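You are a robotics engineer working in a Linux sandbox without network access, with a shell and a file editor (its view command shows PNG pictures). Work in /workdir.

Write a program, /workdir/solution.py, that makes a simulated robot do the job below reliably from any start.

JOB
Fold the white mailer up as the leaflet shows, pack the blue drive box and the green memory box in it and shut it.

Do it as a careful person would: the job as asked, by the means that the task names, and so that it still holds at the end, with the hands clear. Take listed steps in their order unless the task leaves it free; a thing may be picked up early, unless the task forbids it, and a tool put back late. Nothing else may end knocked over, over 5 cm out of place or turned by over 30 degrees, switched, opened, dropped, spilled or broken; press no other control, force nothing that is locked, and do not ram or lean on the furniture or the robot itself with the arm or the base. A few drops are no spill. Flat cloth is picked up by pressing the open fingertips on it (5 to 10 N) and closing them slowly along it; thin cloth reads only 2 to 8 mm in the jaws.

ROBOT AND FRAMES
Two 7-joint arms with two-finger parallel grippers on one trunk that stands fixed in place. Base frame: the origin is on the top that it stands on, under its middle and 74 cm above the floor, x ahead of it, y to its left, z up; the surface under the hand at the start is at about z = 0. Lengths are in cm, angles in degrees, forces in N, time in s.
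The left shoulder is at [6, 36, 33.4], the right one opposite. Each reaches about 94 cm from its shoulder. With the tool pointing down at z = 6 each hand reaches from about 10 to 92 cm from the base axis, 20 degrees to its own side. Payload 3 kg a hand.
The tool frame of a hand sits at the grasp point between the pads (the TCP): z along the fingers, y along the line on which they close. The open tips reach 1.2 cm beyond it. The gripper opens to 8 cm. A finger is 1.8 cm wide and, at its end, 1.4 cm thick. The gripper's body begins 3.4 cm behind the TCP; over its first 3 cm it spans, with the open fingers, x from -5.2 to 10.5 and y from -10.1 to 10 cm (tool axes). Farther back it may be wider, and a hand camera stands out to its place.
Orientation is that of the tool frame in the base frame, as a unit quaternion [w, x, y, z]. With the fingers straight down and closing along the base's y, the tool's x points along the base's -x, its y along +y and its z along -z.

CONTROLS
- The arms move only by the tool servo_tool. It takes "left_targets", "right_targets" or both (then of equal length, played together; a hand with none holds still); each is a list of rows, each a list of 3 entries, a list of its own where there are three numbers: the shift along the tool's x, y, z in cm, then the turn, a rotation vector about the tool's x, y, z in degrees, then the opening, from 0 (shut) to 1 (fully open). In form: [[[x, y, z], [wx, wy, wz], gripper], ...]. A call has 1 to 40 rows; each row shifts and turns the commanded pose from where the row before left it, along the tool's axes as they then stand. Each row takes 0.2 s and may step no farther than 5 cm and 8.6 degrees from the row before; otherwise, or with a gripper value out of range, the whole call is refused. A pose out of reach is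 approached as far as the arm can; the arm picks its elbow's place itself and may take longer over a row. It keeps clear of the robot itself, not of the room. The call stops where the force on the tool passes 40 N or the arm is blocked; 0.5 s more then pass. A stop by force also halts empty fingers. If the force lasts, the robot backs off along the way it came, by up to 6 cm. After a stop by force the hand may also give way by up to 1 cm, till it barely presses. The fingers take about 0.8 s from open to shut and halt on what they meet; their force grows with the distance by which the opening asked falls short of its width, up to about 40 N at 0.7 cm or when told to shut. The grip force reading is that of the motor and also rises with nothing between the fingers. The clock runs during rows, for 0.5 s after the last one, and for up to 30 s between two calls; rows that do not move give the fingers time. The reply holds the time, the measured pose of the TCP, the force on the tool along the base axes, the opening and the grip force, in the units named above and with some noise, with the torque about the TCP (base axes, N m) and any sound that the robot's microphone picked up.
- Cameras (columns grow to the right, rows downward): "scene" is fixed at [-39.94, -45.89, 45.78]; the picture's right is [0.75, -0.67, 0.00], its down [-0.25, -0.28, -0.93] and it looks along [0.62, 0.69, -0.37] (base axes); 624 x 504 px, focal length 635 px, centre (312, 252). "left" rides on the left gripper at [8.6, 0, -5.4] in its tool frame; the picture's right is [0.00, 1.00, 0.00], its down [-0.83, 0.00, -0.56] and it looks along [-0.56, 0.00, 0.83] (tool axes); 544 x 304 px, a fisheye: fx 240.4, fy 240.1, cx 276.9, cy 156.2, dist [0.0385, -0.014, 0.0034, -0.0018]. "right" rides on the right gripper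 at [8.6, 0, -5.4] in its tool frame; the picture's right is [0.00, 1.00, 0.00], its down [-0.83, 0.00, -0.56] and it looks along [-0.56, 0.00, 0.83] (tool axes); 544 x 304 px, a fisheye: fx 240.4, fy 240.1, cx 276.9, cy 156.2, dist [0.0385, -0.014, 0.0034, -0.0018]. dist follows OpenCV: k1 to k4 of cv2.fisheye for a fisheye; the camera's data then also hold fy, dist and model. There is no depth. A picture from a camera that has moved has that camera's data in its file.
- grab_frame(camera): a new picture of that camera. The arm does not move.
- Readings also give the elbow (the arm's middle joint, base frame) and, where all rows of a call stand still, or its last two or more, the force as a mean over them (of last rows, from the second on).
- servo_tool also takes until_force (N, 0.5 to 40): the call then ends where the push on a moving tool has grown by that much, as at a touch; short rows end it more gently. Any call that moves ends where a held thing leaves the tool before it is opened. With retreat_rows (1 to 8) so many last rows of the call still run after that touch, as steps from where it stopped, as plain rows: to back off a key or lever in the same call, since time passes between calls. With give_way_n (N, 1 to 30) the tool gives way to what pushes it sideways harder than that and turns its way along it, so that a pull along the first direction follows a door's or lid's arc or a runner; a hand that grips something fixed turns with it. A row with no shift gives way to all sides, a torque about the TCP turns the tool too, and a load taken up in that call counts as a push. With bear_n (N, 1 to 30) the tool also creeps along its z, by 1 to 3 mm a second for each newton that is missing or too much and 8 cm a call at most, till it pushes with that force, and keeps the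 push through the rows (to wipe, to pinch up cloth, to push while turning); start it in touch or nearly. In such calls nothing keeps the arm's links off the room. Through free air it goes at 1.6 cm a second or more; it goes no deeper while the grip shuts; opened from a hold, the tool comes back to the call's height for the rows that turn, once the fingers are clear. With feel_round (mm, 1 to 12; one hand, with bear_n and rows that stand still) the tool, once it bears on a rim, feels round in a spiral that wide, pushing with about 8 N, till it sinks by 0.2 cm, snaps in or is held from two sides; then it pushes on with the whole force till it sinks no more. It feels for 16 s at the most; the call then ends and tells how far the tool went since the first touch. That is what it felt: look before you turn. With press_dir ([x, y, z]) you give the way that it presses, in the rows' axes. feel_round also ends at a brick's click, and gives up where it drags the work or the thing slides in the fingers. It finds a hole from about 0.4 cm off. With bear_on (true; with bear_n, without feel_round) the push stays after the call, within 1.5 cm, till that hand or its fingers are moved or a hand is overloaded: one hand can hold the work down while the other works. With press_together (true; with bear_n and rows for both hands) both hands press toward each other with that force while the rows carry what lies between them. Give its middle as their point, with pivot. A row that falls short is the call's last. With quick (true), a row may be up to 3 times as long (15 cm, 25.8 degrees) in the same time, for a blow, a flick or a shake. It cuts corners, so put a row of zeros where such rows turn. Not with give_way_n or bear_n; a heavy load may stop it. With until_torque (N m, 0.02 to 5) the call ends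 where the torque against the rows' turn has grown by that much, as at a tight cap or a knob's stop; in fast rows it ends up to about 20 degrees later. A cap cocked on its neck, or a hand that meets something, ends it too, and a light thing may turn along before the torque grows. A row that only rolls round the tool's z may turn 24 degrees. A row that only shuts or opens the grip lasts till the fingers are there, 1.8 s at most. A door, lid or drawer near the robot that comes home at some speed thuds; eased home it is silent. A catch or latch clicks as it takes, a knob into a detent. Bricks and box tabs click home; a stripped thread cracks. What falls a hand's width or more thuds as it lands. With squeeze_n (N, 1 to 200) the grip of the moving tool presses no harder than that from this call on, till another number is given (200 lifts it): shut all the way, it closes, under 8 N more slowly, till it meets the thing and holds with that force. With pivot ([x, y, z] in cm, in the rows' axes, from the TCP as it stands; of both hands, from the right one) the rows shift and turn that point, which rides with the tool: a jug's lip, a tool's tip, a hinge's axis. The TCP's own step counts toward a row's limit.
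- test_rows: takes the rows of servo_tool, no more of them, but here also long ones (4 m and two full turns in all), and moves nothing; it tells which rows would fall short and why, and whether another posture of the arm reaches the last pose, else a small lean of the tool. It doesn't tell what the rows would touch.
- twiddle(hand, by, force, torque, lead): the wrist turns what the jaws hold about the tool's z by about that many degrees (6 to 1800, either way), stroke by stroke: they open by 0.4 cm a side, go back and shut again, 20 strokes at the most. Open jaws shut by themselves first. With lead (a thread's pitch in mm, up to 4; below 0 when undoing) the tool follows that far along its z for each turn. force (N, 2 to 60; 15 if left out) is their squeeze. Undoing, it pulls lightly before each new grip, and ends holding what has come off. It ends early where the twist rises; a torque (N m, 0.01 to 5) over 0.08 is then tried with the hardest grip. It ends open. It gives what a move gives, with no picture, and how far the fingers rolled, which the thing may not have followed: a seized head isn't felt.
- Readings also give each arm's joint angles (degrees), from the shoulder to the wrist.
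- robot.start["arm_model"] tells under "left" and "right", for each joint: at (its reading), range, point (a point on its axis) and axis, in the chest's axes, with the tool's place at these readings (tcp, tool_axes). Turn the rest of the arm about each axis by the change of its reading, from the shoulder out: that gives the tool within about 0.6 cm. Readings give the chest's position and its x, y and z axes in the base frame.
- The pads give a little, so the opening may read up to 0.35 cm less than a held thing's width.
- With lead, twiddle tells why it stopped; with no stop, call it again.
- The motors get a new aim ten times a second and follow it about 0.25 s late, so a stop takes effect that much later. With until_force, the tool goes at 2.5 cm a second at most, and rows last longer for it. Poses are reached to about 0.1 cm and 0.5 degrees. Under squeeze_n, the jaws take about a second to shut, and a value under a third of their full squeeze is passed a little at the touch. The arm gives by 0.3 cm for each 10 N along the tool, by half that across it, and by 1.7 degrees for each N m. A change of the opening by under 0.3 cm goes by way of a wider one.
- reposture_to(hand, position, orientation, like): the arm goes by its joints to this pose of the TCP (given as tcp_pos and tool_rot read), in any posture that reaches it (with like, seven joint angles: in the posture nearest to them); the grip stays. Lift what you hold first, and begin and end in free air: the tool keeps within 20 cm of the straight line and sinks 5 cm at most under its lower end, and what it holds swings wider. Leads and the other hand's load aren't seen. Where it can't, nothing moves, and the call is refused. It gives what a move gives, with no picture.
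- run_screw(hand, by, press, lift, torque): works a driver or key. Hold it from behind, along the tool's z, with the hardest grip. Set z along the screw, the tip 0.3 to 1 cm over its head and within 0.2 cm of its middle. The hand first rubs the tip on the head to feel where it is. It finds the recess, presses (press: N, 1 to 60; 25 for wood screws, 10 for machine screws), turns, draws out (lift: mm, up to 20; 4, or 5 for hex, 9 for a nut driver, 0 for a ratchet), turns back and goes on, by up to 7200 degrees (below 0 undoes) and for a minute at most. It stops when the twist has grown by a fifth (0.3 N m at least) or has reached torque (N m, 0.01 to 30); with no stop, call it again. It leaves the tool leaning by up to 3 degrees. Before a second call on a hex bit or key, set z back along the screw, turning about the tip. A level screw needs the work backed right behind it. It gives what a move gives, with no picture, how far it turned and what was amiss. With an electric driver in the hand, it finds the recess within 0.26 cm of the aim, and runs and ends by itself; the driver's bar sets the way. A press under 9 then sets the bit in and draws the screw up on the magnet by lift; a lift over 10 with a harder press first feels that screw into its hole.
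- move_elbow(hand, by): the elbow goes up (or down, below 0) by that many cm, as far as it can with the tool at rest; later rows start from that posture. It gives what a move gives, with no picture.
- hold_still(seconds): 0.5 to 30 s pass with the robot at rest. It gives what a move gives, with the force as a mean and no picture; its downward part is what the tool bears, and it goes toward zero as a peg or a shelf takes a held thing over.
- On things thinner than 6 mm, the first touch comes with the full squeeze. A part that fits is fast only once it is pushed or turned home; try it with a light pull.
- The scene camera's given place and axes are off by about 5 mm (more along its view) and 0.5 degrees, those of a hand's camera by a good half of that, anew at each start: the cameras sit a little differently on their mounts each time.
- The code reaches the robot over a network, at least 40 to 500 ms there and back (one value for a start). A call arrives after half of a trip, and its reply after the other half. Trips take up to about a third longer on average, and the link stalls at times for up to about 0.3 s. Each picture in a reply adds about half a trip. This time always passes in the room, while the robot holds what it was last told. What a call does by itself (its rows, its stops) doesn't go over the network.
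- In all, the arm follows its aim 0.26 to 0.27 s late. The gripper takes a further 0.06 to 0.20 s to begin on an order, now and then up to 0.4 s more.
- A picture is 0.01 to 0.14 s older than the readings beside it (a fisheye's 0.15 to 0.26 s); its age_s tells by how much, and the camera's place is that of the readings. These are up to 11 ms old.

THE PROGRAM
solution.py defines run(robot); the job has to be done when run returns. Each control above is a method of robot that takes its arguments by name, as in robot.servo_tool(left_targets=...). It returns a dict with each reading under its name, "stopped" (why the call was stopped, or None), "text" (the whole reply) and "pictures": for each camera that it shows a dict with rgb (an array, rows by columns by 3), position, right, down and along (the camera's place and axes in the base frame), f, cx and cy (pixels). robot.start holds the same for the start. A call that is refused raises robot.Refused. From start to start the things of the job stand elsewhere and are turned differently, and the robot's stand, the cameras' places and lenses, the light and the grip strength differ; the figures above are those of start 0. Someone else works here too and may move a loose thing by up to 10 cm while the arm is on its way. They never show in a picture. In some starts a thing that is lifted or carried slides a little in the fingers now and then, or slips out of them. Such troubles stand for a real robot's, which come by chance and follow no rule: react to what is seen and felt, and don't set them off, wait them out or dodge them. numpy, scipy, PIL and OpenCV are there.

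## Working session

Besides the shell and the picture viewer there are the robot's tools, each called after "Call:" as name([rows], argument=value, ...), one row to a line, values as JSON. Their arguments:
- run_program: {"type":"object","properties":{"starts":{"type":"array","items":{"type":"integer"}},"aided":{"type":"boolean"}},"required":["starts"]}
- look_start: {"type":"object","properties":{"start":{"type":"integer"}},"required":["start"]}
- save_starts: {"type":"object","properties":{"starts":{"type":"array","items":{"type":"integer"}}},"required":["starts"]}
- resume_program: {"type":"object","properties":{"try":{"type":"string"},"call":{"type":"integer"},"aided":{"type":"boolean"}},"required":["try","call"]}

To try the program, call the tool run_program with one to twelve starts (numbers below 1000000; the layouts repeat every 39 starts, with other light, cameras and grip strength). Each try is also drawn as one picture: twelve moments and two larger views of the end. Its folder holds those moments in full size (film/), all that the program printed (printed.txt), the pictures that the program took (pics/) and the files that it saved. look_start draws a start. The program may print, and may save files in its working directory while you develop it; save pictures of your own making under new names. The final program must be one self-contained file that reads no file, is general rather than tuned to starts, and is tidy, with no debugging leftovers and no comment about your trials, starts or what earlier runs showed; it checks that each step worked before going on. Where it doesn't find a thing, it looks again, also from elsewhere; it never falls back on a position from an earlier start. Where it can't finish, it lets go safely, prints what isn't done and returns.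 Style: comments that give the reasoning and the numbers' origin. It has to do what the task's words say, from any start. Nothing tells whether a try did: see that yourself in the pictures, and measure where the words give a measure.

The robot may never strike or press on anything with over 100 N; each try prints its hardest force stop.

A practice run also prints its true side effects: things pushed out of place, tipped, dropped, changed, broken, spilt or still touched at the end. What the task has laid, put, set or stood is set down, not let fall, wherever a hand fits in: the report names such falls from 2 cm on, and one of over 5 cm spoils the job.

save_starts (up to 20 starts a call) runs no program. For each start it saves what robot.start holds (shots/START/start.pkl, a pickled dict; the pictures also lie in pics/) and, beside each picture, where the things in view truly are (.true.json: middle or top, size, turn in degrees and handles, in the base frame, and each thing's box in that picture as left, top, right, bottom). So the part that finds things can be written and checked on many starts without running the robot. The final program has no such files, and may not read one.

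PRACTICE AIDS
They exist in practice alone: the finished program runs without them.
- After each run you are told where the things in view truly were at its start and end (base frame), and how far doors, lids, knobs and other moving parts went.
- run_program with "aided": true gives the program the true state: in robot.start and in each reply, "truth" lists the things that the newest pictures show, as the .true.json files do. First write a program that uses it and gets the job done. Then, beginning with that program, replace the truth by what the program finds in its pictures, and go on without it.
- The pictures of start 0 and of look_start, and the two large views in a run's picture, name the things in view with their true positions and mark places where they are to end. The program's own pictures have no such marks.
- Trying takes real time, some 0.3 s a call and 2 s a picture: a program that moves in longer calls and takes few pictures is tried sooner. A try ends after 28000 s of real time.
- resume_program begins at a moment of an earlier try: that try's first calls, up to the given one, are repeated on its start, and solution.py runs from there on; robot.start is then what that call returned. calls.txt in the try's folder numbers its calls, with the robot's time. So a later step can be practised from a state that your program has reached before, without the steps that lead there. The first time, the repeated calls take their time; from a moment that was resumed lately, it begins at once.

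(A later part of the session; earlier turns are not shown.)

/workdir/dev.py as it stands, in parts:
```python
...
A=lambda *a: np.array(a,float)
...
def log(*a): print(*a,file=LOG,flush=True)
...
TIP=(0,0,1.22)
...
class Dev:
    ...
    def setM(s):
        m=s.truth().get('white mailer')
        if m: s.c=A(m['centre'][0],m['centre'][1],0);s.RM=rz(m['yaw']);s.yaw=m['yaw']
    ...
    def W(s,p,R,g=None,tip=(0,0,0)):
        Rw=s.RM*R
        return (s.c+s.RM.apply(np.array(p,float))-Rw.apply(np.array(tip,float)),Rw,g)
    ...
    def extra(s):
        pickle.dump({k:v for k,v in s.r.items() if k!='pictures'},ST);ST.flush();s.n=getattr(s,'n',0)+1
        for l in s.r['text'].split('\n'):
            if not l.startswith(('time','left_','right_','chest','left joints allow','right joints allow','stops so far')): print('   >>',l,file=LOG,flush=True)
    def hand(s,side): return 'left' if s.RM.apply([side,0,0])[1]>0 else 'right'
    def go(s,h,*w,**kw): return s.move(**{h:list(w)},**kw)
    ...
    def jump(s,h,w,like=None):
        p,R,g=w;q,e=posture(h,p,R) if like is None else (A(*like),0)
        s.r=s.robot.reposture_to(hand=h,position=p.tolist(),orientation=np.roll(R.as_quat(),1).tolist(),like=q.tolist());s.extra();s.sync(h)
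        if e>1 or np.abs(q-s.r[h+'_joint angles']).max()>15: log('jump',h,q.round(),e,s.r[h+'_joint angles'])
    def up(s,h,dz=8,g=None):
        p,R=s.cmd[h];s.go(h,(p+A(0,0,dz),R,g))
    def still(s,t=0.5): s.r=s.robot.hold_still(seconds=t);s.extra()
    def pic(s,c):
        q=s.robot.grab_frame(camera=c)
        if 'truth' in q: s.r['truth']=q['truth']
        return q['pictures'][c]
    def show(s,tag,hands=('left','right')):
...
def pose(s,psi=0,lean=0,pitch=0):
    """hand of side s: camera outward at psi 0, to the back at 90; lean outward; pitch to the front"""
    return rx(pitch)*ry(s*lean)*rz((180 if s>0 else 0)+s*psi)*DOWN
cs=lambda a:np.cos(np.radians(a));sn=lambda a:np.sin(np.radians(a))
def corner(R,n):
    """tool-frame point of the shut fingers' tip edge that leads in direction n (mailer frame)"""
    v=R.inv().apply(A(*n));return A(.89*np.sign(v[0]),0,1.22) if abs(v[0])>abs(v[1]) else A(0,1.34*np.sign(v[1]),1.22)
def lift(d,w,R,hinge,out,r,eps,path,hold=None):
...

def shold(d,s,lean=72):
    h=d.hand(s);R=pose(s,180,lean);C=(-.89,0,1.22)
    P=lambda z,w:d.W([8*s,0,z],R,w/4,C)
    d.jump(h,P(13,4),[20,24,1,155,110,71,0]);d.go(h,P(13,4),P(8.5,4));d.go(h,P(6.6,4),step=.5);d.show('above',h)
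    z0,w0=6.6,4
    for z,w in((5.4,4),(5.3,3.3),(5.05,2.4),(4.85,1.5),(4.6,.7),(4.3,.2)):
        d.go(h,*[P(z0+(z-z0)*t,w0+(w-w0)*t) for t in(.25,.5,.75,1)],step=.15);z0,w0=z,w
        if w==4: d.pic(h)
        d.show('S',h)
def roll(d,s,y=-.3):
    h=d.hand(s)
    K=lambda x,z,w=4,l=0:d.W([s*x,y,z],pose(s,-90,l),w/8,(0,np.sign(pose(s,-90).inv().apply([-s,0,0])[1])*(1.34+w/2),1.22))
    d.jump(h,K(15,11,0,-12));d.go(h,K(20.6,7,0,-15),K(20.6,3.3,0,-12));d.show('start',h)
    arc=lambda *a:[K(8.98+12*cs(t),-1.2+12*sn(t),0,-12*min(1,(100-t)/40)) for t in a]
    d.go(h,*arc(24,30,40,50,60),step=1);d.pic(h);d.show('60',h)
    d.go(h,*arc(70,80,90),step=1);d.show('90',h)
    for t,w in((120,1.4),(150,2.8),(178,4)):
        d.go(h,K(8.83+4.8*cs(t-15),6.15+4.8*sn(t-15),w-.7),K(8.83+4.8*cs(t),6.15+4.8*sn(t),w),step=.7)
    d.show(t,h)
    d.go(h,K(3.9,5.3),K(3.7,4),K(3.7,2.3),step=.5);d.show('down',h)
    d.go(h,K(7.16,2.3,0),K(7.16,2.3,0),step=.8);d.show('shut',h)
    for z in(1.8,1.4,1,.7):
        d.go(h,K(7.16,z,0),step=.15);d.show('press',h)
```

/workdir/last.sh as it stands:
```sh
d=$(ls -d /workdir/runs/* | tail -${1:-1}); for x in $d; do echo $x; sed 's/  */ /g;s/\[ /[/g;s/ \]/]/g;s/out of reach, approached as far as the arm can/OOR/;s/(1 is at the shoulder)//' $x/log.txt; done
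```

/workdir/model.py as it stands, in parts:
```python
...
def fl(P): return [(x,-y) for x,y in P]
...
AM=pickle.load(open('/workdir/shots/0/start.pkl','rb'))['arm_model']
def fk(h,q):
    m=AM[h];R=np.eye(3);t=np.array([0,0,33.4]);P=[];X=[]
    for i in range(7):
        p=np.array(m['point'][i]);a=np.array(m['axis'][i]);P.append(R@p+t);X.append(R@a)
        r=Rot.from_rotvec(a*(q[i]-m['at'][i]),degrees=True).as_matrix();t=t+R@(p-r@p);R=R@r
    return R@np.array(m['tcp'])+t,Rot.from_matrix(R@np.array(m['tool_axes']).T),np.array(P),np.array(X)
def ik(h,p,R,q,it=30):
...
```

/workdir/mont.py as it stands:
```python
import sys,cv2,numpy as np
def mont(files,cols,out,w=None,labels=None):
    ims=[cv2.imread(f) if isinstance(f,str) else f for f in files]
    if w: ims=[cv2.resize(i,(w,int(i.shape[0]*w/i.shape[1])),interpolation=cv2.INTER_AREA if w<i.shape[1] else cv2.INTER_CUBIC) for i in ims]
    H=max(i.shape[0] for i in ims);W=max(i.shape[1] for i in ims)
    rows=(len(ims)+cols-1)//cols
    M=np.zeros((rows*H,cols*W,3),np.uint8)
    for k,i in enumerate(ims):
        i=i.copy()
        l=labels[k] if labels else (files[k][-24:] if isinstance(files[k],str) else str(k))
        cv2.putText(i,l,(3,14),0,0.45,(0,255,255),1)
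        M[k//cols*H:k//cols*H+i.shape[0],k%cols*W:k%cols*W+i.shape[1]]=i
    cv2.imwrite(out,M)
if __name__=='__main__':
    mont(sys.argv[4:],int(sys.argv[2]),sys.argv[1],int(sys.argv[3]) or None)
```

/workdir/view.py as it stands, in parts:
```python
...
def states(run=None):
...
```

```bash
cd /workdir && sed -i "s/'stops so far')/'stops so far','hardest press')/" dev.py && python - <<'E'
import sys; sys.path.insert(0,'/workdir')
from view import *
np.set_printoptions(precision=1,suppress=True)
S=states()
for i in(0,1,2,3,6,7,9):
    s=S[i];t,Q,P,X=fk('left',s['left'][3]);print(s['left'][3],'wrist',s['R'].inv().apply(P[4]-s['c']),'elbow',s['R'].inv().apply(P[3]-s['c']))
E
ls runs/054_start10/film | head -30 | tr '\n' ' '; python mont.py /tmp/m.png 2 560 $(ls runs/054_start10/film/*.png | sed -n '7p;9p')
```

```text
[42.4, -6.3, -1.8, 161.6, -15.9, 34.1, -123.6] wrist [19.   4.4 34.3] elbow [35.  21.6 65.7]
[35.4, 6.9, -6.3, 165.4, -34.7, 17.1, -114.5] wrist [25.1  3.5 26.9] elbow [31.6 15.2 63.8]
[39.1, -2.0, 1.0, 161.5, -18.1, 30.0, -121.1] wrist [19.1  4.2 32.2] elbow [33.3 19.9 65.3]
[42.7, -2.1, 3.2, 159.2, -4.9, 25.3, -127.3] wrist [16.1  5.2 33.1] elbow [32.8 20.4 65.3]
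[43.9, 9.3, 4.0, 155.7, -2.8, 14.9, -127.3] wrist [14.2  5.  28.3] elbow [28.2 16.3 63.3]
[47.0, 16.8, 1.1, 153.9, -2.2, 8.8, -127.5] wrist [14.   5.  24.7] elbow [25.1 14.  61.3]
[44.8, 16.9, 1.6, 155.6, -2.4, 7.6, -129.2] wrist [15.4  4.7 24.3] elbow [25.6 13.  61.2]
00_258s.png 01_258s.png 02_272s.png 03_272s.png 04_272s.png 05_272s.png 06_287s.png 07_287s.png 08_287s.png 09_287s.png 10_289s.png 11_289s.png 
```

View /tmp/m.png

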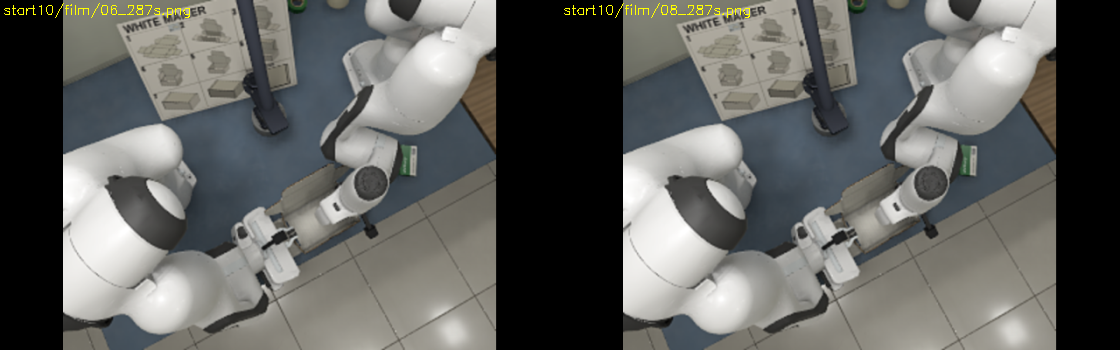

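```bash
cd /workdir; python - <<'E'
s=open('dev.py').read()
s=s.replace("def roll(d,s,y=-.3):",'''def ik5(h,p,R,j5):
    sg=1 if h=='left' else -1;lim=np.array(AM[h]['range'],float);fl=p-R.apply([0,0,20.7])
    def res(q):
        t,Q,P,X=fk(h,q);return np.r_[(t-p)*5,(Q*R.inv()).as_rotvec(degrees=True)*2,(q[4]-j5)/20]
    q=A(np.degrees(np.arctan2(36-sg*fl[1],fl[0]-6)),18,0,150,j5,15,-45)
    q[6]=min(np.arange(-200,115,10),key=lambda a:(fk(h,np.r_[q[:6],a])[1]*R.inv()).magnitude())
    return least_squares(res,np.clip(q,lim[:,0]+1,lim[:,1]-1),bounds=lim.T,max_nfev=40,ftol=1e-3).x
def roll(d,s,y=-.3):''')
s=s.replace("d.jump(h,K(15,11,0,-12));","from model import ik;q=ik5(h,*K(5,2)[:2],-40)\n    for t in np.linspace(0,1,8): q=ik(h,*K(5+10*t,2+9*t,4-4*t,-12*t)[:2],q)[0]\n    d.jump(h,K(15,11,0,-12),q);")
s=s.replace("""    for z in(1.8,1.4,1,.7):
        d.go(h,K(7.16,z,0),step=.15);d.show('press',h)""","""    log(d.r[h+'_joint angles'])
    for z in(2.3,1.8,1.4,1.1):
        d.go(h,K(6.56,z,1.2),step=.15);d.show('press',h)
    d.go(h,K(7.16,z,0),K(7.16,z,0));d.show('shut',h)""")
open('dev.py','w').write(s)
E
```

```text
(no output)
```

Call:
resume_program(try="052_start10", call=135, aided=true)

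```text
start 10: the program ran to its end; ended at 290 s after 21 calls; force stops 1, the hardest at 40 N; side effects: mailer left front ear is still touched; mailer left back ear is still touched; picture: runs/055_start10/film.png
truly, at the start (base frame, cm): white mailer middle [21.1, -2.2, 0.2], turned 90.0 degrees; blue drive box middle [30.6, -29.8, 0.8], turned -65.0 degrees; white mailer inside top [20.7, -2.2, 0.3], turned 90.0 degrees; green memory box middle [29.6, 29.7, 0.8], turned 146.0 degrees
truly, at the end (base frame, cm): white mailer middle [32.3, -1.2, 0.2], turned 92.0 degrees; white mailer inside top [31.9, -1.3, 0.3], turned 92.0 degrees; green memory box middle [29.6, 29.7, 0.8], turned 146.0 degrees; white mailer left front ear middle [36.2, -10.1, 3.3], turned to 77.9 degrees (shut 90.0, open 0.0); white mailer left back ear middle [29.2, -10.4, 3.3], turned to 78.1 degrees (shut 90.0, open 0.0); white mailer right wall top middle [32.0, 7.3, 6.2], turned to 70.9 degrees (shut 90.0, open 0.0); white mailer left outer wall middle [32.8, -13.0, 0.2], turned to 0.5 degrees (shut 90.0, open 0.0); white mailer right inner wall middle [32.0, 6.9, 3.4], turned to 108.0 degrees (shut 90.0, open 0.0); white mailer right lid wing middle [25.0, 8.3, 11.2], turned to 0.1 degrees (shut 90.0, open 0.0); white mailer right outer wall middle [32.0, 7.6, 3.1], turned to 89.8 degrees (shut 90.0, open 0.0); white mailer right front ear middle [35.4, 7.4, 3.3], turned to 89.5 degrees (shut 90.0, open 0.0); white mailer right back ear middle [28.6, 7.1, 3.3], turned to 89.5 degrees (shut 90.0, open 0.0); white mailer left lid wing middle [25.7, -11.4, 11.2], turned to -0.9 degrees (shut 90.0, open 0.0); white mailer front wall middle [38.1, -1.0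, 3.0], turned to 82.2 degrees (shut 90.0, open 0.0); white mailer left inner wall middle [33.0, -19.5, 0.2], turned to -0.0 degrees (shut 90.0, open 0.0); white mailer back wall middle [26.5, -1.5, 3.1], turned to 82.2 degrees (shut 90.0, open 0.0)
truly, parts that move: white mailer left front ear turns from 90 (shut) to 0 (open) degrees: 79.6 at the start, 77.2 to 82.8 on the way, 77.9 at the end; white mailer left back ear turns from 90 (shut) to 0 (open) degrees: 80.7 at the start, 77.5 to 83.1 on the way, 78.1 at the end; white mailer left outer wall turns from 90 (shut) to 0 (open) degrees: 0.4 at the start, 0.4 to 0.9 on the way, 0.5 at the end; white mailer left lid wing turns from 90 (shut) to 0 (open) degrees: -0.7 at the start, -0.9 to -0.7 on the way, -0.9 at the end; white mailer front wall turns from 90 (shut) to 0 (open) degrees: 81.5 at the start, 81.3 to 82.5 on the way, 82.2 at the end; white mailer back wall turns from 90 (shut) to 0 (open) degrees: 79.3 at the start, 79.3 to 82.3 on the way, 82.2 at the end; white mailer lid turns from 90 (shut) to 0 (open) degrees: -1 at the start, -1 to -0.6 on the way, -0.6 at the end; white mailer right inner wall turns from 90 (shut) to 0 (open) degrees: 2.7 at the start, 2.7 to 113.7 on the way, 108 at the end
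```

```bash
cd /workdir && sh last.sh
```

```text
/workdir/runs/055_start10
1 start l:[21.6 -0.2 4.9] F[-0. -0.9 -0.4] w0.03 |M[0. 0. 0.2] 0 0 B=79 F=82 lbe=81 lfe=80 rbe=83 rfe=82 ri=3 ro=17 rt=11
2 60 l:[16.2 -0.3 10.4] F[0.4 -0.5 0.2] w0.03 |M[0. 0.1 0.2] 0 0 B=79 F=81 lbe=81 lfe=80 rbe=83 rfe=82 ri=10 ro=43 rt=23
3 90 l:[10.2 -0.1 12.2] F[0.9 -1.1 -0.1] w0.03 |M[0. 0.1 0.2] 0 0 B=80 F=81 lbe=81 lfe=80 rbe=86 rfe=86 ri=9 ro=76 rt=22
6 178 l:[7.3 -0.3 7.6] F[-1.8 -0. 3.7] w4.08 |M[0. 0.1 0.2] 0 0 B=80 F=81 lbe=80 lfe=79 rbe=92 rfe=90 ri=25 ro=90 rt=67
7 down l:[7.3 -0.4 3.4] F[6. -1.6 1.7] w3.12 |M[-0.1 0.1 0.2] 0 0 B=80 F=81 lbe=80 lfe=80 rbe=95 rfe=94 ri=81 ro=91 rt=70
8 shut l:[8.2 -0.4 3.5] F[-4.5 0.5 -0.6] w0.87 |M[-0.3 0.2 0.2] 0 0 B=81 F=82 lbe=83 lfe=83 rbe=90 rfe=90 ri=111 ro=90 rt=69
[20.2, 19.1, 19.4, 153.3, -34.5, 10.3, -105.4]
9 press l:[8.2 -0.4 3.5] F[-1.4 0. -0.7] w1.21 |M[-0.3 0.2 0.2] 0 0 B=81 F=82 lbe=82 lfe=82 rbe=90 rfe=90 ri=111 ro=90 rt=66
10 press l:[8.6 -0.4 3.2] F[-5.5 0.4 2.9] w1.25 |M[-0.1 0.2 0.2] 0 0 B=82 F=82 lbe=81 lfe=80 rbe=90 rfe=90 ri=114 ro=90 rt=66
11 press l:[8.6 -0.4 3.] F[-3.3 1.2 11.8] w1.25 |M[-0.1 0.2 0.2] 0 0 B=82 F=82 lbe=80 lfe=80 rbe=90 rfe=90 ri=112 ro=90 rt=68
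12 press l:[8.5 -0.4 2.9] F[-2. 3.4 21.3] w1.21 |M[-0.1 0.2 0.2] 0 0 B=82 F=82 lbe=80 lfe=80 rbe=90 rfe=90 ri=108 ro=90 rt=72
 >> stopped in row 1 (left hand): the force on the tool passed its limit at 40 N (the readings are from after the stop); the commanded pose is now the measured one
13 shut l:[8.5 -0.4 3.] F[3.6 2.9 8.9] w0.94 |M[0. 0.2 0.2] 0 0 B=82 F=82 lbe=78 lfe=77 rbe=90 rfe=90 ri=108 ro=90 rt=73
15 open l:[8.5 -0.4 3.] F[0.7 0.2 1.5] w4.01 r:[-9. 0.1 5.8] F[-0.2 0.4 4.3] w0.32 |M[0. 0.2 0.2] 0 0 B=82 F=82 lbe=78 lfe=78 rbe=90 rfe=90 ri=108 ro=90 rt=71
16 end l:[8.3 -0.4 11.1] F[-0.3 -0.9 0.5] w4.01 r:[-8.9 0.1 5.8] F[-0.2 0.1 3.5] w0.32 |M[0. 0.2 0.2] 0 0 B=82 F=82 lbe=78 lfe=78 rbe=90 rfe=90 ri=108 ro=90 rt=71
```

```bash
cd /workdir && python - <<'E'
import sys; sys.path.insert(0,'/workdir')
from view import *
S=states()
r=S[12]['r'];print([k for k in r]);print(r['text'][-300:])
for t in S[-1]['r']['truth']:
    if 'right inner' in t['name'] or 'right wall top' in t['name'] or 'right outer' in t['name']: print(t)
E
python mont.py /tmp/m.png 1 900 $(ls runs/055_start10/pics/*right.png | tail -1) $(ls runs/055_start10/pics/*left.png | tail -1)
```

```text
['stopped', 'text', 'time', 'left_tcp_pos', 'left_tool_rot', 'left_contact_force', 'left_wrist_torque', 'left_grip_width', 'left_grip_force', 'left_joint angles', 'left_elbow', 'right_tcp_pos', 'right_tool_rot', 'right_contact_force', 'right_wrist_torque', 'right_grip_width', 'right_grip_force', 'right_joint angles', 'right_elbow', "left joints allow a turn about the tool's z of", 'chest position', 'chest axes', 'truth']
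th: 0.25
right_grip_force: 0.0
right_joint angles: [-6.2, 26.4, 21.7, 155.3, 102.3, 63.1, -2.5]
right_elbow: [27.14, -34.99, 58.2]
left joints allow a turn about the tool's z of: [130.0, -300.0]
chest position: [-0.01, 0.0, 33.4]
chest axes: [[1.0, 0.0, 0.0004], [0.0, 1.0, 0.0], [-0.0004, 0.0, 1.0]]
{'name': 'white mailer right wall top', 'centre': [32.0, 7.3, 6.2], 'moves': 'turns', 'axis': [1.0, 0.04, 0.0], 'pivot': [32.0, 7.6, 6.1], 'now': 70.9, 'shut_open': [90.0, 0.0]}
{'name': 'white mailer right inner wall', 'centre': [32.0, 6.9, 3.4], 'handles': [[32.0, 6.8, 1.2]], 'moves': 'turns', 'axis': [1.0, 0.04, 0.0], 'pivot': [32.0, 7.0, 6.3], 'now': 108.0, 'shut_open': [90.0, 0.0]}
{'name': 'white mailer right outer wall', 'centre': [32.0, 7.6, 3.1], 'moves': 'turns', 'axis': [1.0, 0.04, 0.0], 'pivot': [32.0, 7.6, 0.2], 'now': 89.8, 'shut_open': [90.0, 0.0]}
```

View /tmp/m.png

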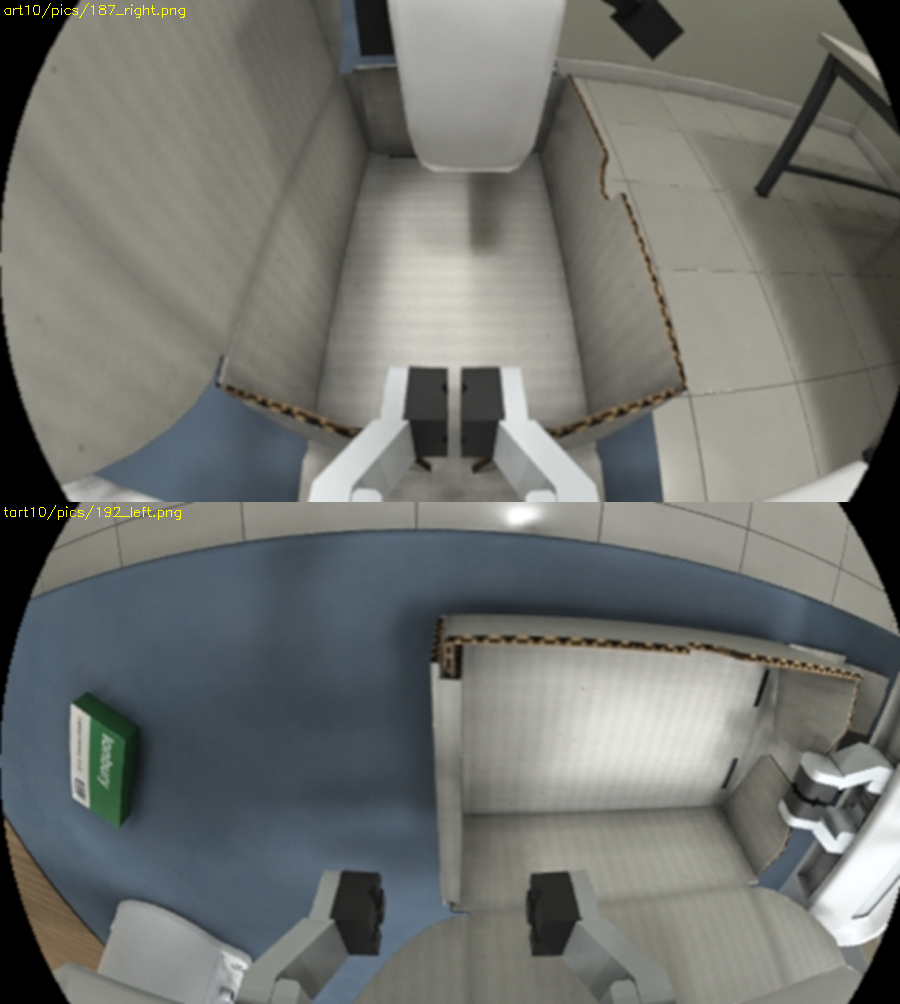

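```bash
cd /workdir; python - <<'E'
import sys; sys.path.insert(0,'/workdir')
from view import *
S=states()
for i in(11,12,13,14): print([l[:90] for l in S[i]['r']['text'].split('\n') if not l.startswith(('left_','right_','chest'))])
s=open('dev.py').read()
i=s.index('def shold');j=s.index('def ik5')
s=s[:i]+'''def shold(d,s,B=41,F=44,lean=78):
    h=d.hand(s);sy=np.sign(pose(s,180,lean).inv().apply([0,1,0])[1])
    P=lambda y,z,w,p:d.W([8.1*s,y,z],pose(s,180,lean,p),w/8,(-.89,sy*w/2,1.22))
    cy=lambda t:5.4+3.95*cs(t)-4.85*sn(t)
    y0=cy(B)-.25;y1=8.25-cy(F)
    d.jump(h,P(4,13,8,0),[20,24,1,155,110,71,0]);d.go(h,P(4,13,8,0),P(y0,8.5,8,-8));d.go(h,P(y0,6.7,8,-8),step=.5)
    a=A(y0,6.7,8,-8)
    for b in((y0,5.6,8,-8),(y1,5.3,8,-8),(y1,5.1,8,-1),(2.5,5.05,5,0),(1.5,4.9,3,0),(.7,4.55,1.4,0),(.2,4.1,.4,0)):
        d.go(h,*[P(*(a+(b-a)*t)) for t in(.25,.5,.75,1)],step=.15,turn=2);a=A(*b)
        if b[1]==5.6: d.pic(h)
        d.show('S',h)
'''+s[j:]
s=s.replace("for z in(2.3,1.8,1.4,1.1):\n        d.go(h,K(6.56,z,1.2),step=.15);d.show('press',h)\n    d.go(h,K(7.16,z,0),K(7.16,z,0));d.show('shut',h)",
"for z in(2.3,1.4,1):\n        d.go(h,K(6.56,z,1.2),step=.15);d.show('press',h)")
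open('dev.py','w').write(s)
E
cat > solution.py <<'E'
import sys; sys.path.insert(0,'/workdir')
from dev import *
def run(robot):
    d=Dev(robot);W=d.W
    d.pic('scene');d.setM()
    d.go('right',W([-12,-3,14],pose(-1,-90),1,TIP))
    shold(d,-1);d.setM()
    roll(d,1)
    d.pic('right');d.still(3);d.go('left',(*d.cmd['left'],.5),(*d.cmd['left'],.5));d.show('open');d.up('left',8)
    d.pic('right');d.show('end');p,R=d.cmd['right'];d.go('right',(p+[0,0,2.5],R,None),step=.2);d.still(3);d.show('free')
E
```

```text
['time: 281.3', "left joints allow a turn about the tool's z of: [130.0, -300.0]"]
['time: 282.3', "left joints allow a turn about the tool's z of: [130.0, -300.0]"]
['time: 283.3', "left joints allow a turn about the tool's z of: [130.0, -300.0]", 'stops so far: 1, the hardest at 40 N', 'stopped in row 1 (left hand): the force on the tool passed its limit at 40 N (the readings']
['time: 287.1', 'stops so far: 1, the hardest at 40 N']
```

Call:
resume_program(try="050_start10", call=121, aided=true)

```text
start 10: the program ran to its end; ended at 299 s after 33 calls; force stops 0; side effects: none; picture: runs/056_start10/film.png
truly, at the start (base frame, cm): white mailer middle [21.1, -2.2, 0.2], turned 90.0 degrees; blue drive box middle [30.6, -29.8, 0.8], turned -65.0 degrees; white mailer inside top [20.7, -2.2, 0.3], turned 90.0 degrees; green memory box middle [29.6, 29.7, 0.8], turned 146.0 degrees
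truly, at the end (base frame, cm): white mailer middle [32.5, -1.2, 0.2], turned 92.0 degrees; blue drive box middle [30.6, -29.8, 0.8], turned -65.0 degrees; white mailer inside top [32.1, -1.2, 0.3], turned 92.0 degrees; green memory box middle [29.6, 29.7, 0.8], turned 146.0 degrees; white mailer right wall top middle [32.2, 7.3, 6.1], turned to 88.6 degrees (shut 90.0, open 0.0); white mailer left back ear middle [29.4, -10.3, 3.2], turned to 78.4 degrees (shut 90.0, open 0.0); white mailer left front ear middle [35.9, -10.0, 3.0], turned to 80.1 degrees (shut 90.0, open 0.0); white mailer right inner wall middle [32.2, 6.9, 3.2], turned to 90.7 degrees (shut 90.0, open 0.0); white mailer right outer wall middle [32.1, 7.6, 3.1], turned to 89.5 degrees (shut 90.0, open 0.0); white mailer right front ear middle [35.3, 7.4, 3.0], turned to 89.5 degrees (shut 90.0, open 0.0); white mailer left lid wing middle [26.1, -11.3, 11.3], turned to 0.1 degrees (shut 90.0, open 0.0); white mailer right lid wing middle [25.4, 8.4, 11.3], turned to 0.1 degrees (shut 90.0, open 0.0); white mailer right back ear middle [28.8, 7.2, 3.2], turned to 89.4 degrees (shut 90.0, open 0.0); white mailer left outer wall middle [32.9, -13.0, 0.2], turned to 0.8 degrees (shut 90.0, open 0.0); white mailer lid middle [25.8, -1.5, 11.2], turned to -0.7 degrees (shut 90.0, open 0.0); white mailer front wall middle [37.9, -1.0, 3.1], turned to 88.4 degrees (shut 90.0, open 0.0)
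truly, parts that move: white mailer left front ear turns from 90 (shut) to 0 (open) degrees: 81.2 at the start, 80.1 to 81.8 on the way, 80.1 at the end; white mailer left outer wall turns from 90 (shut) to 0 (open) degrees: 0.4 at the start, 0.4 to 0.9 on the way, 0.8 at the end; white mailer left back ear turns from 90 (shut) to 0 (open) degrees: 82 at the start, 78.4 to 82.5 on the way, 78.4 at the end; white mailer front wall turns from 90 (shut) to 0 (open) degrees: 44 at the start, 43.8 to 91.3 on the way, 88.4 at the end; white mailer left wall top turns from 90 (shut) to 0 (open) degrees: -0 at the start, -0 to -0 on the way, -0 at the end; white mailer right front ear turns from 90 (shut) to 0 (open) degrees: 82 at the start, 82 to 90 on the way, 89.5 at the end; white mailer right inner wall turns from 90 (shut) to 0 (open) degrees: 2.7 at the start, 2.7 to 110 on the way, 90.7 at the end; white mailer left inner wall turns from 90 (shut) to 0 (open) degrees: -0 at the start, -0 to -0 on the way, -0 at the end
```

```bash
cd /workdir && sh last.sh
```

```text
/workdir/runs/056_start10
jump right [20. 24. 1. 155. 110. 71. 0.] 0 [7.4, 8.4, 7.8, 162.4, 100.8, 75.0, 9.2]
4 S r:[-9.1 1. 7.9] F[-1.8 -0.4 29.3] w7.91 |M[0. 0.1 0.2] 0 0 B=42 F=44 lbe=82 lfe=81 rbe=83 rfe=82 ri=3 ro=17 rt=11
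5 S r:[-9.2 -0.7 7.6] F[-3.6 -4.7 25.3] w7.85 |M[0. 0.1 0.2] 0 0 B=58 F=44 lbe=81 lfe=81 rbe=83 rfe=82 ri=3 ro=17 rt=11
6 S r:[-9.2 -0.9 7.2] F[-3.4 -0.9 34.6] w7.92 |M[0. 0.1 0.2] 0 0 B=59 F=44 lbe=81 lfe=81 rbe=83 rfe=82 ri=3 ro=17 rt=11
7 S r:[-9.2 -0.2 6.9] F[-1.5 0.7 25.5] w4.93 |M[0. 0.1 0.2] 0 0 B=66 F=65 lbe=80 lfe=81 rbe=83 rfe=82 ri=3 ro=17 rt=11
8 S r:[-9.1 -0. 6.4] F[-3.1 -1. 19.3] w2.91 |M[0. 0.1 0.2] 0 0 B=75 F=76 lbe=81 lfe=82 rfe=82 ri=3 ro=17 rt=11
9 S r:[-9.2 -0. 6.] F[-0.6 -0.4 16.2] w1.29 |M[0. 0.1 0.2] 0 0 B=83 F=85 lbe=80 lfe=82 rfe=82 ri=3 ro=17 rt=11
10 S r:[-9.2 0. 5.7] F[-2.5 0.4 21.7] w0.8 |M[0. 0.1 0.2] 0 0 B=86 F=88 lbe=80 lfe=81 rfe=82 ri=3 ro=17 rt=11
12 start l:[21.6 -0.3 4.7] F[-0.3 -0.3 0.] w0.03 |M[0. 0. 0.2] 0 0 B=89 F=91 lbe=79 lfe=81 rbe=83 rfe=82 ri=3 ro=15 rt=11
13 60 l:[16. -0.3 10.6] F[1.9 1.4 0.4] w0.03 |M[0. 0. 0.2] 1 0 B=89 F=91 lbe=80 lfe=81 rbe=85 rfe=87 ri=11 ro=43 rt=24
14 90 l:[10.2 -0.3 12.1] F[-0.3 0.6 0.6] w0.03 |M[0. 0. 0.2] 1 0 B=89 F=91 lbe=80 lfe=81 rbe=88 rfe=89 ri=10 ro=75 rt=24
17 178 l:[7.3 -0.1 7.5] F[-0. -1.1 2.] w3.96 |M[0. 0. 0.2] 0 0 B=89 F=91 lbe=79 lfe=81 rbe=89 rfe=89 ri=14 ro=87 rt=80
18 down l:[7. -0.1 3.7] F[0.8 -1.5 1.1] w4.03 |M[0. 0. 0.2] 0 0 B=89 F=91 lbe=79 lfe=81 rbe=90 rfe=90 ri=40 ro=90 rt=99
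19 shut l:[8.5 -0.3 3.7] F[0.5 0.7 8.6] w0.88 |M[-0. -0.1 0.2] 0 0 B=89 F=91 lbe=79 lfe=80 rbe=90 rfe=90 ri=110 ro=90 rt=70
[20.1, 18.5, 19.3, 154.0, -34.5, 10.0, -105.3]
20 press l:[8.5 -0.3 3.7] F[-0.4 -0.2 0.3] w1.17 |M[0. 0. 0.2] 0 0 B=89 F=91 lbe=79 lfe=81 rbe=90 rfe=90 ri=103 ro=90 rt=76
 >> heard: click, click
21 press l:[8.4 -0.4 2.8] F[0.6 4.9 13.5] w1.17 |M[-0. -0.1 0.2] 0 0 B=89 F=91 lbe=79 lfe=81 rbe=90 rfe=90 ri=93 ro=90 rt=87
22 press l:[8.4 -0.4 2.8] F[-0.4 4.9 23.8] w1.17 |M[-0. -0.1 0.2] 0 0 B=89 F=91 lbe=79 lfe=80 rbe=90 rfe=90 ri=91 ro=90 rt=90
24 open l:[8.4 -0.5 2.8] F[0. 0. -0.2] w4.0 r:[-9.2 -0.1 5.6] F[-1.4 -0.7 15.9] w0.26 |M[-0. -0.1 0.2] 0 0 B=89 F=91 lbe=79 lfe=80 rbe=90 rfe=90 ri=91 ro=90 rt=89
25 end l:[8.5 -0.7 9.9] F[0.3 0.7 -0.2] w4.0 r:[-9.2 -0.1 5.6] F[-1. -0.2 14.2] w0.26 |M[-0. -0.1 0.2] 0 0 F=91 lbe=79 lfe=80 rbe=90 rfe=90 ri=91 ro=90 rt=89
27 free l:[8.5 -0.7 9.9] F[0.9 0.3 1.] w4.0 r:[-9.2 0. 7.7] F[0.2 -0.5 -0.6] w0.31 |M[-0. -0.1 0.2] 0 0 B=84 F=88 lbe=78 lfe=80 rbe=89 rfe=90 ri=91 ro=90 rt=89
```

```bash
cd /workdir; tail -1 runs/056_start10/calls.txt; python - <<'E'
s=open('dev.py').read()
s=s.replace("q=ik5(h,*K(5,2)[:2],-40)","q=ik5(h,*K(5,2)[:2],-40 if h=='left' else -20)")
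s=s.replace("d.go(h,K(20.6,7,0,-15),K(20.6,3.3,0,-12));d.show('start',h)","""d.go(h,K(20.6,7,0,-15),K(21.6,3.3,0,-12))
    P=lift(d,h,pose(s,-90,-10,3),(8.83*s,y),(s,0),12.1,.4,[(a,11.7) for a in(8,16,24,32,40,48,56,64)]);d.pic(h);d.still(2);d.show('top',h)
    d.go(h,K(17,10,0,-12),K(20.6,7,0,-15),K(20.6,3.3,0,-12));d.show('start',h)""")
s=s.replace("v=R.inv().apply(A(*n));","v=R.inv().apply(A(*n));")
open('dev.py','w').write(s)
E
cat > solution.py <<'E'
import sys; sys.path.insert(0,'/workdir')
from dev import *
def run(robot):
    d=Dev(robot);W=d.W
    d.pic('right');d.setM();d.up('right',6);d.jump('right',W([-16,-3,14],pose(-1,-90),0,TIP))
    d.go('left',W([16,-5,14],pose(1,-90,-5),0,TIP))
    P=lambda x,z:W([x,0,z],pose(1,180,78),.6,(-.89,0,1.22))
    d.jump('left',P(12,13),[20,24,1,155,110,71,0]);d.go('left',P(7.7,9),P(7.7,7.5));d.go('left',P(7.7,5.3),step=.2);d.pic('left');d.show('hold','left')
    roll(d,-1)
    d.still(1);d.go('right',(*d.cmd['right'],.5),(*d.cmd['right'],.5));d.show('open');d.up('right',9);d.up('left',6)
    d.pic('scene');d.show('end')
E
```

```text
154 299.3 s hold_still
```

Call:
resume_program(try="056_start10", call=154, aided=true)

```text
start 10: the program ran to its end; ended at 358 s after 33 calls; force stops 1, the hardest at 40 N; side effects: none; picture: runs/057_start10/film.png
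truly, at the start (base frame, cm): white mailer middle [21.1, -2.2, 0.2], turned 90.0 degrees; blue drive box middle [30.6, -29.8, 0.8], turned -65.0 degrees; white mailer inside top [20.7, -2.2, 0.3], turned 90.0 degrees; green memory box middle [29.6, 29.7, 0.8], turned 146.0 degrees
truly, at the end (base frame, cm): white mailer middle [32.5, -2.5, 0.2], turned 93.0 degrees; blue drive box middle [30.6, -29.8, 0.8], turned -65.0 degrees; white mailer inside top [32.1, -2.5, 0.3], turned 93.0 degrees; green memory box middle [29.6, 29.7, 0.8], turned 146.0 degrees; white mailer left lid wing middle [26.4, -12.7, 11.3], turned to -0.8 degrees (shut 90.0, open 0.0); white mailer right lid wing middle [25.3, 7.0, 11.3], turned to 0.1 degrees (shut 90.0, open 0.0); white mailer right wall top middle [32.0, 6.0, 6.1], turned to 88.4 degrees (shut 90.0, open 0.0); white mailer left back ear middle [29.5, -12.1, 3.2], turned to 66.1 degrees (shut 90.0, open 0.0); white mailer left front ear middle [36.6, -11.7, 3.2], turned to 66.3 degrees (shut 90.0, open 0.0); white mailer lid middle [25.9, -2.8, 11.2], turned to -0.4 degrees (shut 90.0, open 0.0); white mailer right outer wall middle [32.0, 6.4, 3.1], turned to 89.5 degrees (shut 90.0, open 0.0); white mailer right inner wall middle [32.1, 5.7, 3.2], turned to 90.9 degrees (shut 90.0, open 0.0); white mailer right front ear middle [35.4, 6.2, 3.2], turned to 89.4 degrees (shut 90.0, open 0.0); white mailer right back ear middle [28.7, 5.8, 3.2], turned to 89.4 degrees (shut 90.0, open 0.0); white mailer left outer wall middle [33.2, -14.2, 0.2], turned to 0.1 degrees (shut 90.0, open 0.0); white mailer back wall middle [26.8, -2.8, 3.1], turned to 83.7 degrees (shut 90.0, open 0.0)
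truly, parts that move: white mailer left front ear turns from 90 (shut) to 0 (open) degrees: 81.2 at the start, 66.3 to 81.8 on the way, 66.3 at the end; white mailer left outer wall turns from 90 (shut) to 0 (open) degrees: 0.4 at the start, 0 to 0.9 on the way, 0.1 at the end; white mailer left back ear turns from 90 (shut) to 0 (open) degrees: 82 at the start, 66.1 to 82.5 on the way, 66.1 at the end; white mailer front wall turns from 90 (shut) to 0 (open) degrees: 44 at the start, 43.8 to 91.3 on the way, 83.6 at the end; white mailer left wall top turns from 90 (shut) to 0 (open) degrees: -0 at the start, -0.1 to -0 on the way, -0.1 at the end; white mailer right front ear turns from 90 (shut) to 0 (open) degrees: 82 at the start, 82 to 90.8 on the way, 89.4 at the end; white mailer right inner wall turns from 90 (shut) to 0 (open) degrees: 2.7 at the start, 2.7 to 110 on the way, 90.9 at the end; white mailer left inner wall turns from 90 (shut) to 0 (open) degrees: -0 at the start, -0 to 0.1 on the way, 0.1 at the end
```

```bash
cd /workdir && sh last.sh | sed 's/ r[bfiot]e*=[0-9]*//g'
```

```text
/workdir/runs/057_start10
jump left [20. 24. 1. 155. 110. 71. 0.] 0 [3.3, 6.3, 9.9, 166.0, 103.3, 75.0, 7.5]
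 >> stopped in row 12 (left hand): the force on the tool passed its limit at 40 N (the readings are from after the stop); the commanded pose is now the measured one
5 hold l:[8.8 0. 7.1] F[0.3 0.1 3.3] w4.8 |M[-1.1 0.2 0.2] 0 0 B=84 F=84 lbe=78 lfe=80
10 push r:[-21.9 -0.4 1.6] F[-10.1 0.1 11.8] w0.0 |M[-0.9 0.2 0.2] 0 0 B=84 F=84 lfe=80
11 lift r:[-15. -0.3 12.1] F[-0. -0.2 -0.5] w0.0 |M[-1.1 0.2 0.2] 0 0 B=84 F=84 lbe=78 lfe=80
12 top r:[-15. -0.3 12.1] F[-0.5 0.1 1.] w0.0 |M[-1.1 0.2 0.2] 0 0 B=84 F=84 lbe=78 lfe=80
13 start r:[-21.5 -0.3 4.8] F[0.2 0.8 0.5] w0.0 |M[-1.1 0.2 0.2] 0 0 B=84 F=84 lbe=78 lfe=80
14 60 r:[-16.1 -0.3 10.4] F[-0.2 0.2 -0.4] w0.0 |M[-1.1 0.2 0.2] 0 0 F=84 lbe=78 lfe=80
15 90 r:[-10.2 -0.3 12.2] F[0.7 -0.2 -0.7] w0.0 |M[-1.1 0.2 0.2] 0 0 B=84 F=84 lbe=78 lfe=80
18 178 r:[-7.5 -0.2 7.5] F[-0.5 0.2 0.2] w3.99 |M[-1.1 0.2 0.2] 0 0 B=84 F=84 lbe=78 lfe=80
19 down r:[-6.9 -0.4 3.6] F[0.1 0.3 0.5] w3.99 |M[-1.3 -0.1 0.2] 2 0 B=84 F=84 lbe=78 lfe=78
20 shut r:[-8.6 -0.4 3.5] F[0.3 -0.2 -0.1] w0.0 |M[-1.3 -0.1 0.2] 2 0 B=84 F=84 lbe=78 lfe=78
[29.7, 16.6, 9.1, 156.9, -22.9, 7.4, -121.0]
21 press r:[-8.5 -0.3 3.5] F[0.2 -0.7 0.4] w1.2 |M[-1.3 -0.1 0.2] 2 0 B=84 F=84 lbe=77 lfe=76
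22 press r:[-8.5 -0.3 2.7] F[-0.2 0.2 0.9] w1.2 |M[-1.3 -0.1 0.2] 2 0 B=84 F=84 lbe=75 lfe=74
23 press r:[-8.5 -0.2 2.1] F[-0.1 -0.1 0.9] w1.2 |M[-1.2 0. 0.2] 1 0 B=84 F=84 lbe=72 lfe=72
25 open l:[8.8 0.1 7.1] F[0.6 -0.4 2.5] w4.8 r:[-8.5 -0.2 2.1] F[-1. -0.7 -0.5] w4.01 |M[-1.3 0. 0.2] 1 0 B=84 F=84 lbe=66 lfe=66
27 end l:[8.7 -0. 13.2] F[-0.3 -0.2 0.] w4.8 r:[-8.6 -0. 10.9] F[0.1 0.7 0.3] w4.01 |M[-1.3 0. 0.2] 1 0 B=84 lbe=66 lfe=66
```

```bash
cd /workdir && python - <<'E'
import sys; sys.path.insert(0,'/workdir')
from view import *
np.set_printoptions(precision=1,suppress=True)
S=states()
for i in range(7):
    s=S[i];print(i,s['c'],s['R'].as_euler('zyx',degrees=True)[0].round(),s['ang']['F'],s['R'].inv().apply(s['left'][0]-s['c']),s['R'].inv().apply(s['right'][0]-s['c']))
E
```

```text
0 [32.2 -1.   0. ] 90.0 88.4 [ 8.3 -0.6  9.9] [-9.5 -0.5 13.7]
1 [32.2 -1.1  0. ] 90.0 88.3 [ 8.4 -0.6  9.9] [-16.   -3.9  15.2]
2 [32.2 -1.1  0. ] 90.0 88.3 [16.1 -4.5 15.3] [-16.   -3.9  15.2]
3 [32.2 -1.1  0. ] 90.0 88.3 [12.9  0.1 14.1] [-16.   -3.9  15.2]
4 [32.3 -2.3  0. ] 92.0 88.3 [ 9.6 -0.2  8.8] [-14.9  -3.3  15.2]
5 [32.3 -2.3  0. ] 92.0 83.8 [ 9.9 -0.2  7.1] [-14.9  -3.3  15.2]
6 [32.3 -2.3  0. ] 92.0 83.8 [ 9.9 -0.2  7.1] [-15.   -0.5  12.5]
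```

```bash
cd /workdir; cat > solution.py <<'E'
import sys; sys.path.insert(0,'/workdir')
from dev import *
def run(robot):
    d=Dev(robot);W=d.W
    d.pic('right');d.setM();d.go('right',W([-12,0,8],pose(-1,180,78),0,TIP),W([-13,-3,14],pose(-1,180,78),0,TIP));d.jump('right',W([-16,-5,14],pose(-1,-90),0,TIP))
    d.go('left',W([10,-7,12],pose(1,-90),0,TIP))
    P=lambda z,g:W([6.6,-5.4-z*.1,z],pose(1,0,3,6),g,TIP)
    d.go('left',P(9,.4));d.go('left',P(4,.4),step=1.5);d.go('left',P(4,0),P(4,0));d.go('left',P(3.7,0),step=.1);d.pic('left');d.show('hold','left');d.setM()
    roll(d,-1)
    d.still(1);d.go('right',(*d.cmd['right'],.5),(*d.cmd['right'],.5));d.show('open');d.up('right',9);d.go('left',P(4,.5),P(4,.5),P(10,.5))
    d.pic('scene');d.show('end')
E
```

```text
(no output)
```

Call:
resume_program(try="056_start10", call=154, aided=true)

```text
start 10: the program ran to its end; ended at 358 s after 34 calls; force stops 0; side effects: none; picture: runs/058_start10/film.png
truly, at the start (base frame, cm): white mailer middle [21.1, -2.2, 0.2], turned 90.0 degrees; blue drive box middle [30.6, -29.8, 0.8], turned -65.0 degrees; white mailer inside top [20.7, -2.2, 0.3], turned 90.0 degrees; green memory box middle [29.6, 29.7, 0.8], turned 146.0 degrees
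truly, at the end (base frame, cm): white mailer middle [32.7, -1.3, 0.2], turned 92.0 degrees; blue drive box middle [30.6, -29.8, 0.8], turned -65.0 degrees; white mailer inside top [32.3, -1.3, 0.3], turned 92.0 degrees; green memory box middle [29.6, 29.7, 0.8], turned 146.0 degrees; white mailer left wall top middle [33.0, -9.8, 6.2], turned to 69.6 degrees (shut 90.0, open 0.0); white mailer left lid wing middle [26.3, -11.4, 11.3], turned to 0.1 degrees (shut 90.0, open 0.0); white mailer left inner wall middle [33.0, -9.4, 3.4], turned to 108.8 degrees (shut 90.0, open 0.0); white mailer left outer wall middle [33.0, -10.1, 3.1], turned to 89.8 degrees (shut 90.0, open 0.0); white mailer left front ear middle [36.3, -9.6, 3.2], turned to 89.5 degrees (shut 90.0, open 0.0); white mailer left back ear middle [29.6, -9.9, 3.2], turned to 89.5 degrees (shut 90.0, open 0.0); white mailer right wall top middle [32.3, 7.3, 6.1], turned to 88.6 degrees (shut 90.0, open 0.0); white mailer right front ear middle [35.7, 7.4, 3.2], turned to 89.4 degrees (shut 90.0, open 0.0); white mailer right inner wall middle [32.3, 6.9, 3.2], turned to 90.7 degrees (shut 90.0, open 0.0); white mailer right outer wall middle [32.3, 7.6, 3.1], turned to 89.5 degrees (shut 90.0, open 0.0); white mailer lid middle [26.0, -1.5, 11.2], turned to -0.6 degrees (shut 90.0, open 0.0); white mailer front wall middle [38.4, -1.0, 3.1], turned to 83.7 degrees (shut 90.0, open 0.0)
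truly, parts that move: white mailer right wall top turns from 90 (shut) to 0 (open) degrees: 88.6 at the start, 88.6 to 88.6 on the way, 88.6 at the end; white mailer left back ear turns from 90 (shut) to 0 (open) degrees: 78.4 at the start, 78.4 to 93.4 on the way, 89.5 at the end; white mailer left front ear turns from 90 (shut) to 0 (open) degrees: 80.1 at the start, 80 to 93.3 on the way, 89.5 at the end; white mailer right inner wall turns from 90 (shut) to 0 (open) degrees: 90.7 at the start, 90.7 to 90.7 on the way, 90.7 at the end; white mailer right outer wall turns from 90 (shut) to 0 (open) degrees: 89.5 at the start, 89.5 to 89.5 on the way, 89.5 at the end; white mailer right front ear turns from 90 (shut) to 0 (open) degrees: 89.5 at the start, 89.4 to 89.5 on the way, 89.4 at the end; white mailer left lid wing turns from 90 (shut) to 0 (open) degrees: 0.1 at the start, 0.1 to 0.1 on the way, 0.1 at the end; white mailer right lid wing turns from 90 (shut) to 0 (open) degrees: 0.1 at the start, 0.1 to 0.1 on the way, 0.1 at the end
```

```bash
cd /workdir && sh last.sh | sed 's/ r[bfiot]e*=[0-9]*//g'; tail -1 runs/058*/calls.txt
```

```text
/workdir/runs/058_start10
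6 hold l:[6.6 -6. 5.2] F[2.9 1.9 9.7] w0.26 |M[0. 0. 0.2] 0 0 B=84 F=84 lbe=78 lfe=80
11 push r:[-22.1 -0.3 1.5] F[-14.8 0.9 9.4] w0.0 |M[-0. -0.1 0.2] 0 0 B=84 F=84 lbe=78 lfe=80
12 lift r:[-15. -0.3 12.] F[-1.3 0.5 1.] w0.0 |M[-0. -0.1 0.2] 0 0 B=84 F=84 lbe=80 lfe=80 lo=48
13 top r:[-15. -0.3 12.] F[-2.2 1.1 1.1] w0.0 |M[-0. -0.1 0.2] 0 0 F=84 lbe=80 lfe=80 li=10 lo=48 lt=24
14 start r:[-21.7 -0.3 4.8] F[-2.9 -0.6 0.9] w0.0 |M[-0. -0.1 0.2] 0 0 B=84 F=84 lbe=81 lfe=80 lo=19 lt=11
15 60 r:[-16. -0.3 10.7] F[-1.2 0.3 -0.1] w0.0 |M[-0. -0.1 0.2] 0 0 F=84 lbe=81 lfe=80 li=7 lo=47 lt=21
16 90 r:[-10.4 -0.5 12.] F[0.8 0.2 0.4] w0.0 |M[-0.1 -0.2 0.2] 0 0 F=84 lbe=87 lfe=87 li=6 lo=78 lt=20
19 178 r:[-7.4 -0.3 7.6] F[0.1 -0.6 1.5] w3.97 |M[-0.1 -0.2 0.2] 0 0 F=84 lbe=89 lfe=89 li=11 lo=87 lt=81
20 down r:[-7. -0.3 3.5] F[-1. 0. 2.5] w4.01 |M[-0.1 -0.1 0.2] 0 0 B=84 F=84 lbe=93 lfe=93 li=53 lo=90 lt=89
21 shut r:[-8.5 -0.3 3.6] F[-4.5 -0. 3.5] w0.91 |M[-0. -0.1 0.2] 0 0 B=84 F=84 lbe=90 lfe=90 li=111 lo=90 lt=70
[27.7, 16.5, 11.0, 157.1, -22.1, 7.5, -121.8]
22 press r:[-8.6 -0.3 3.6] F[-0. -0.1 0.2] w1.2 |M[-0. -0.1 0.2] 0 0 B=84 F=84 lbe=90 lfe=90 li=109 lo=90 lt=70
23 press r:[-8.4 -0.2 3.] F[-3.8 3.3 16.9] w1.23 |M[-0.1 -0.1 0.2] 0 0 B=84 F=84 lbe=90 lfe=90 li=109 lo=90 lt=70
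24 press r:[-8.4 -0.2 3.] F[-4.6 5.6 28.3] w1.23 |M[-0.1 -0.2 0.2] 0 0 B=84 F=84 lbe=90 lfe=90 li=109 lo=90 lt=70
26 open l:[6.6 -6.1 5.2] F[-0.6 -0.2 7.3] w0.25 r:[-8.4 -0.2 3.] F[0.2 -0.3 1.6] w4.01 |M[-0.1 -0.1 0.2] 0 0 B=84 F=84 lbe=90 lfe=90 li=109 lo=90 lt=70
28 end l:[6.7 -6.7 11.4] F[-0. -0.4 -0.2] w4.01 r:[-8.5 -0.3 11.] F[0. 0.3 -0.5] w4.01 |M[-0.1 -0.2 0.2] 0 0 F=84 lbe=90 lfe=90 li=109 lo=90 lt=70
188 357.6 s grab_frame
```

```bash
cd /workdir; cat > solution.py <<'E'
import sys; sys.path.insert(0,'/workdir')
from dev import *
def run(robot):
    d=Dev(robot);W=d.W
    d.pic('right');d.setM();h='right'
    K=lambda z,g:W([-8.5,-.3,z],pose(-1,-90),g,TIP)
    d.go(h,K(2.3,.5));d.go(h,*[K(2.3,0)]*6,squeeze_n=10);d.show('shut',h)
    for z in(1.8,1.3,1): d.go(h,K(z,0),step=.15);d.show('press',h)
    d.go(h,K(1.8,.5),K(1.8,.5),K(10,.5),squeeze_n=200);d.show('end')
E
```

```text
(no output)
```

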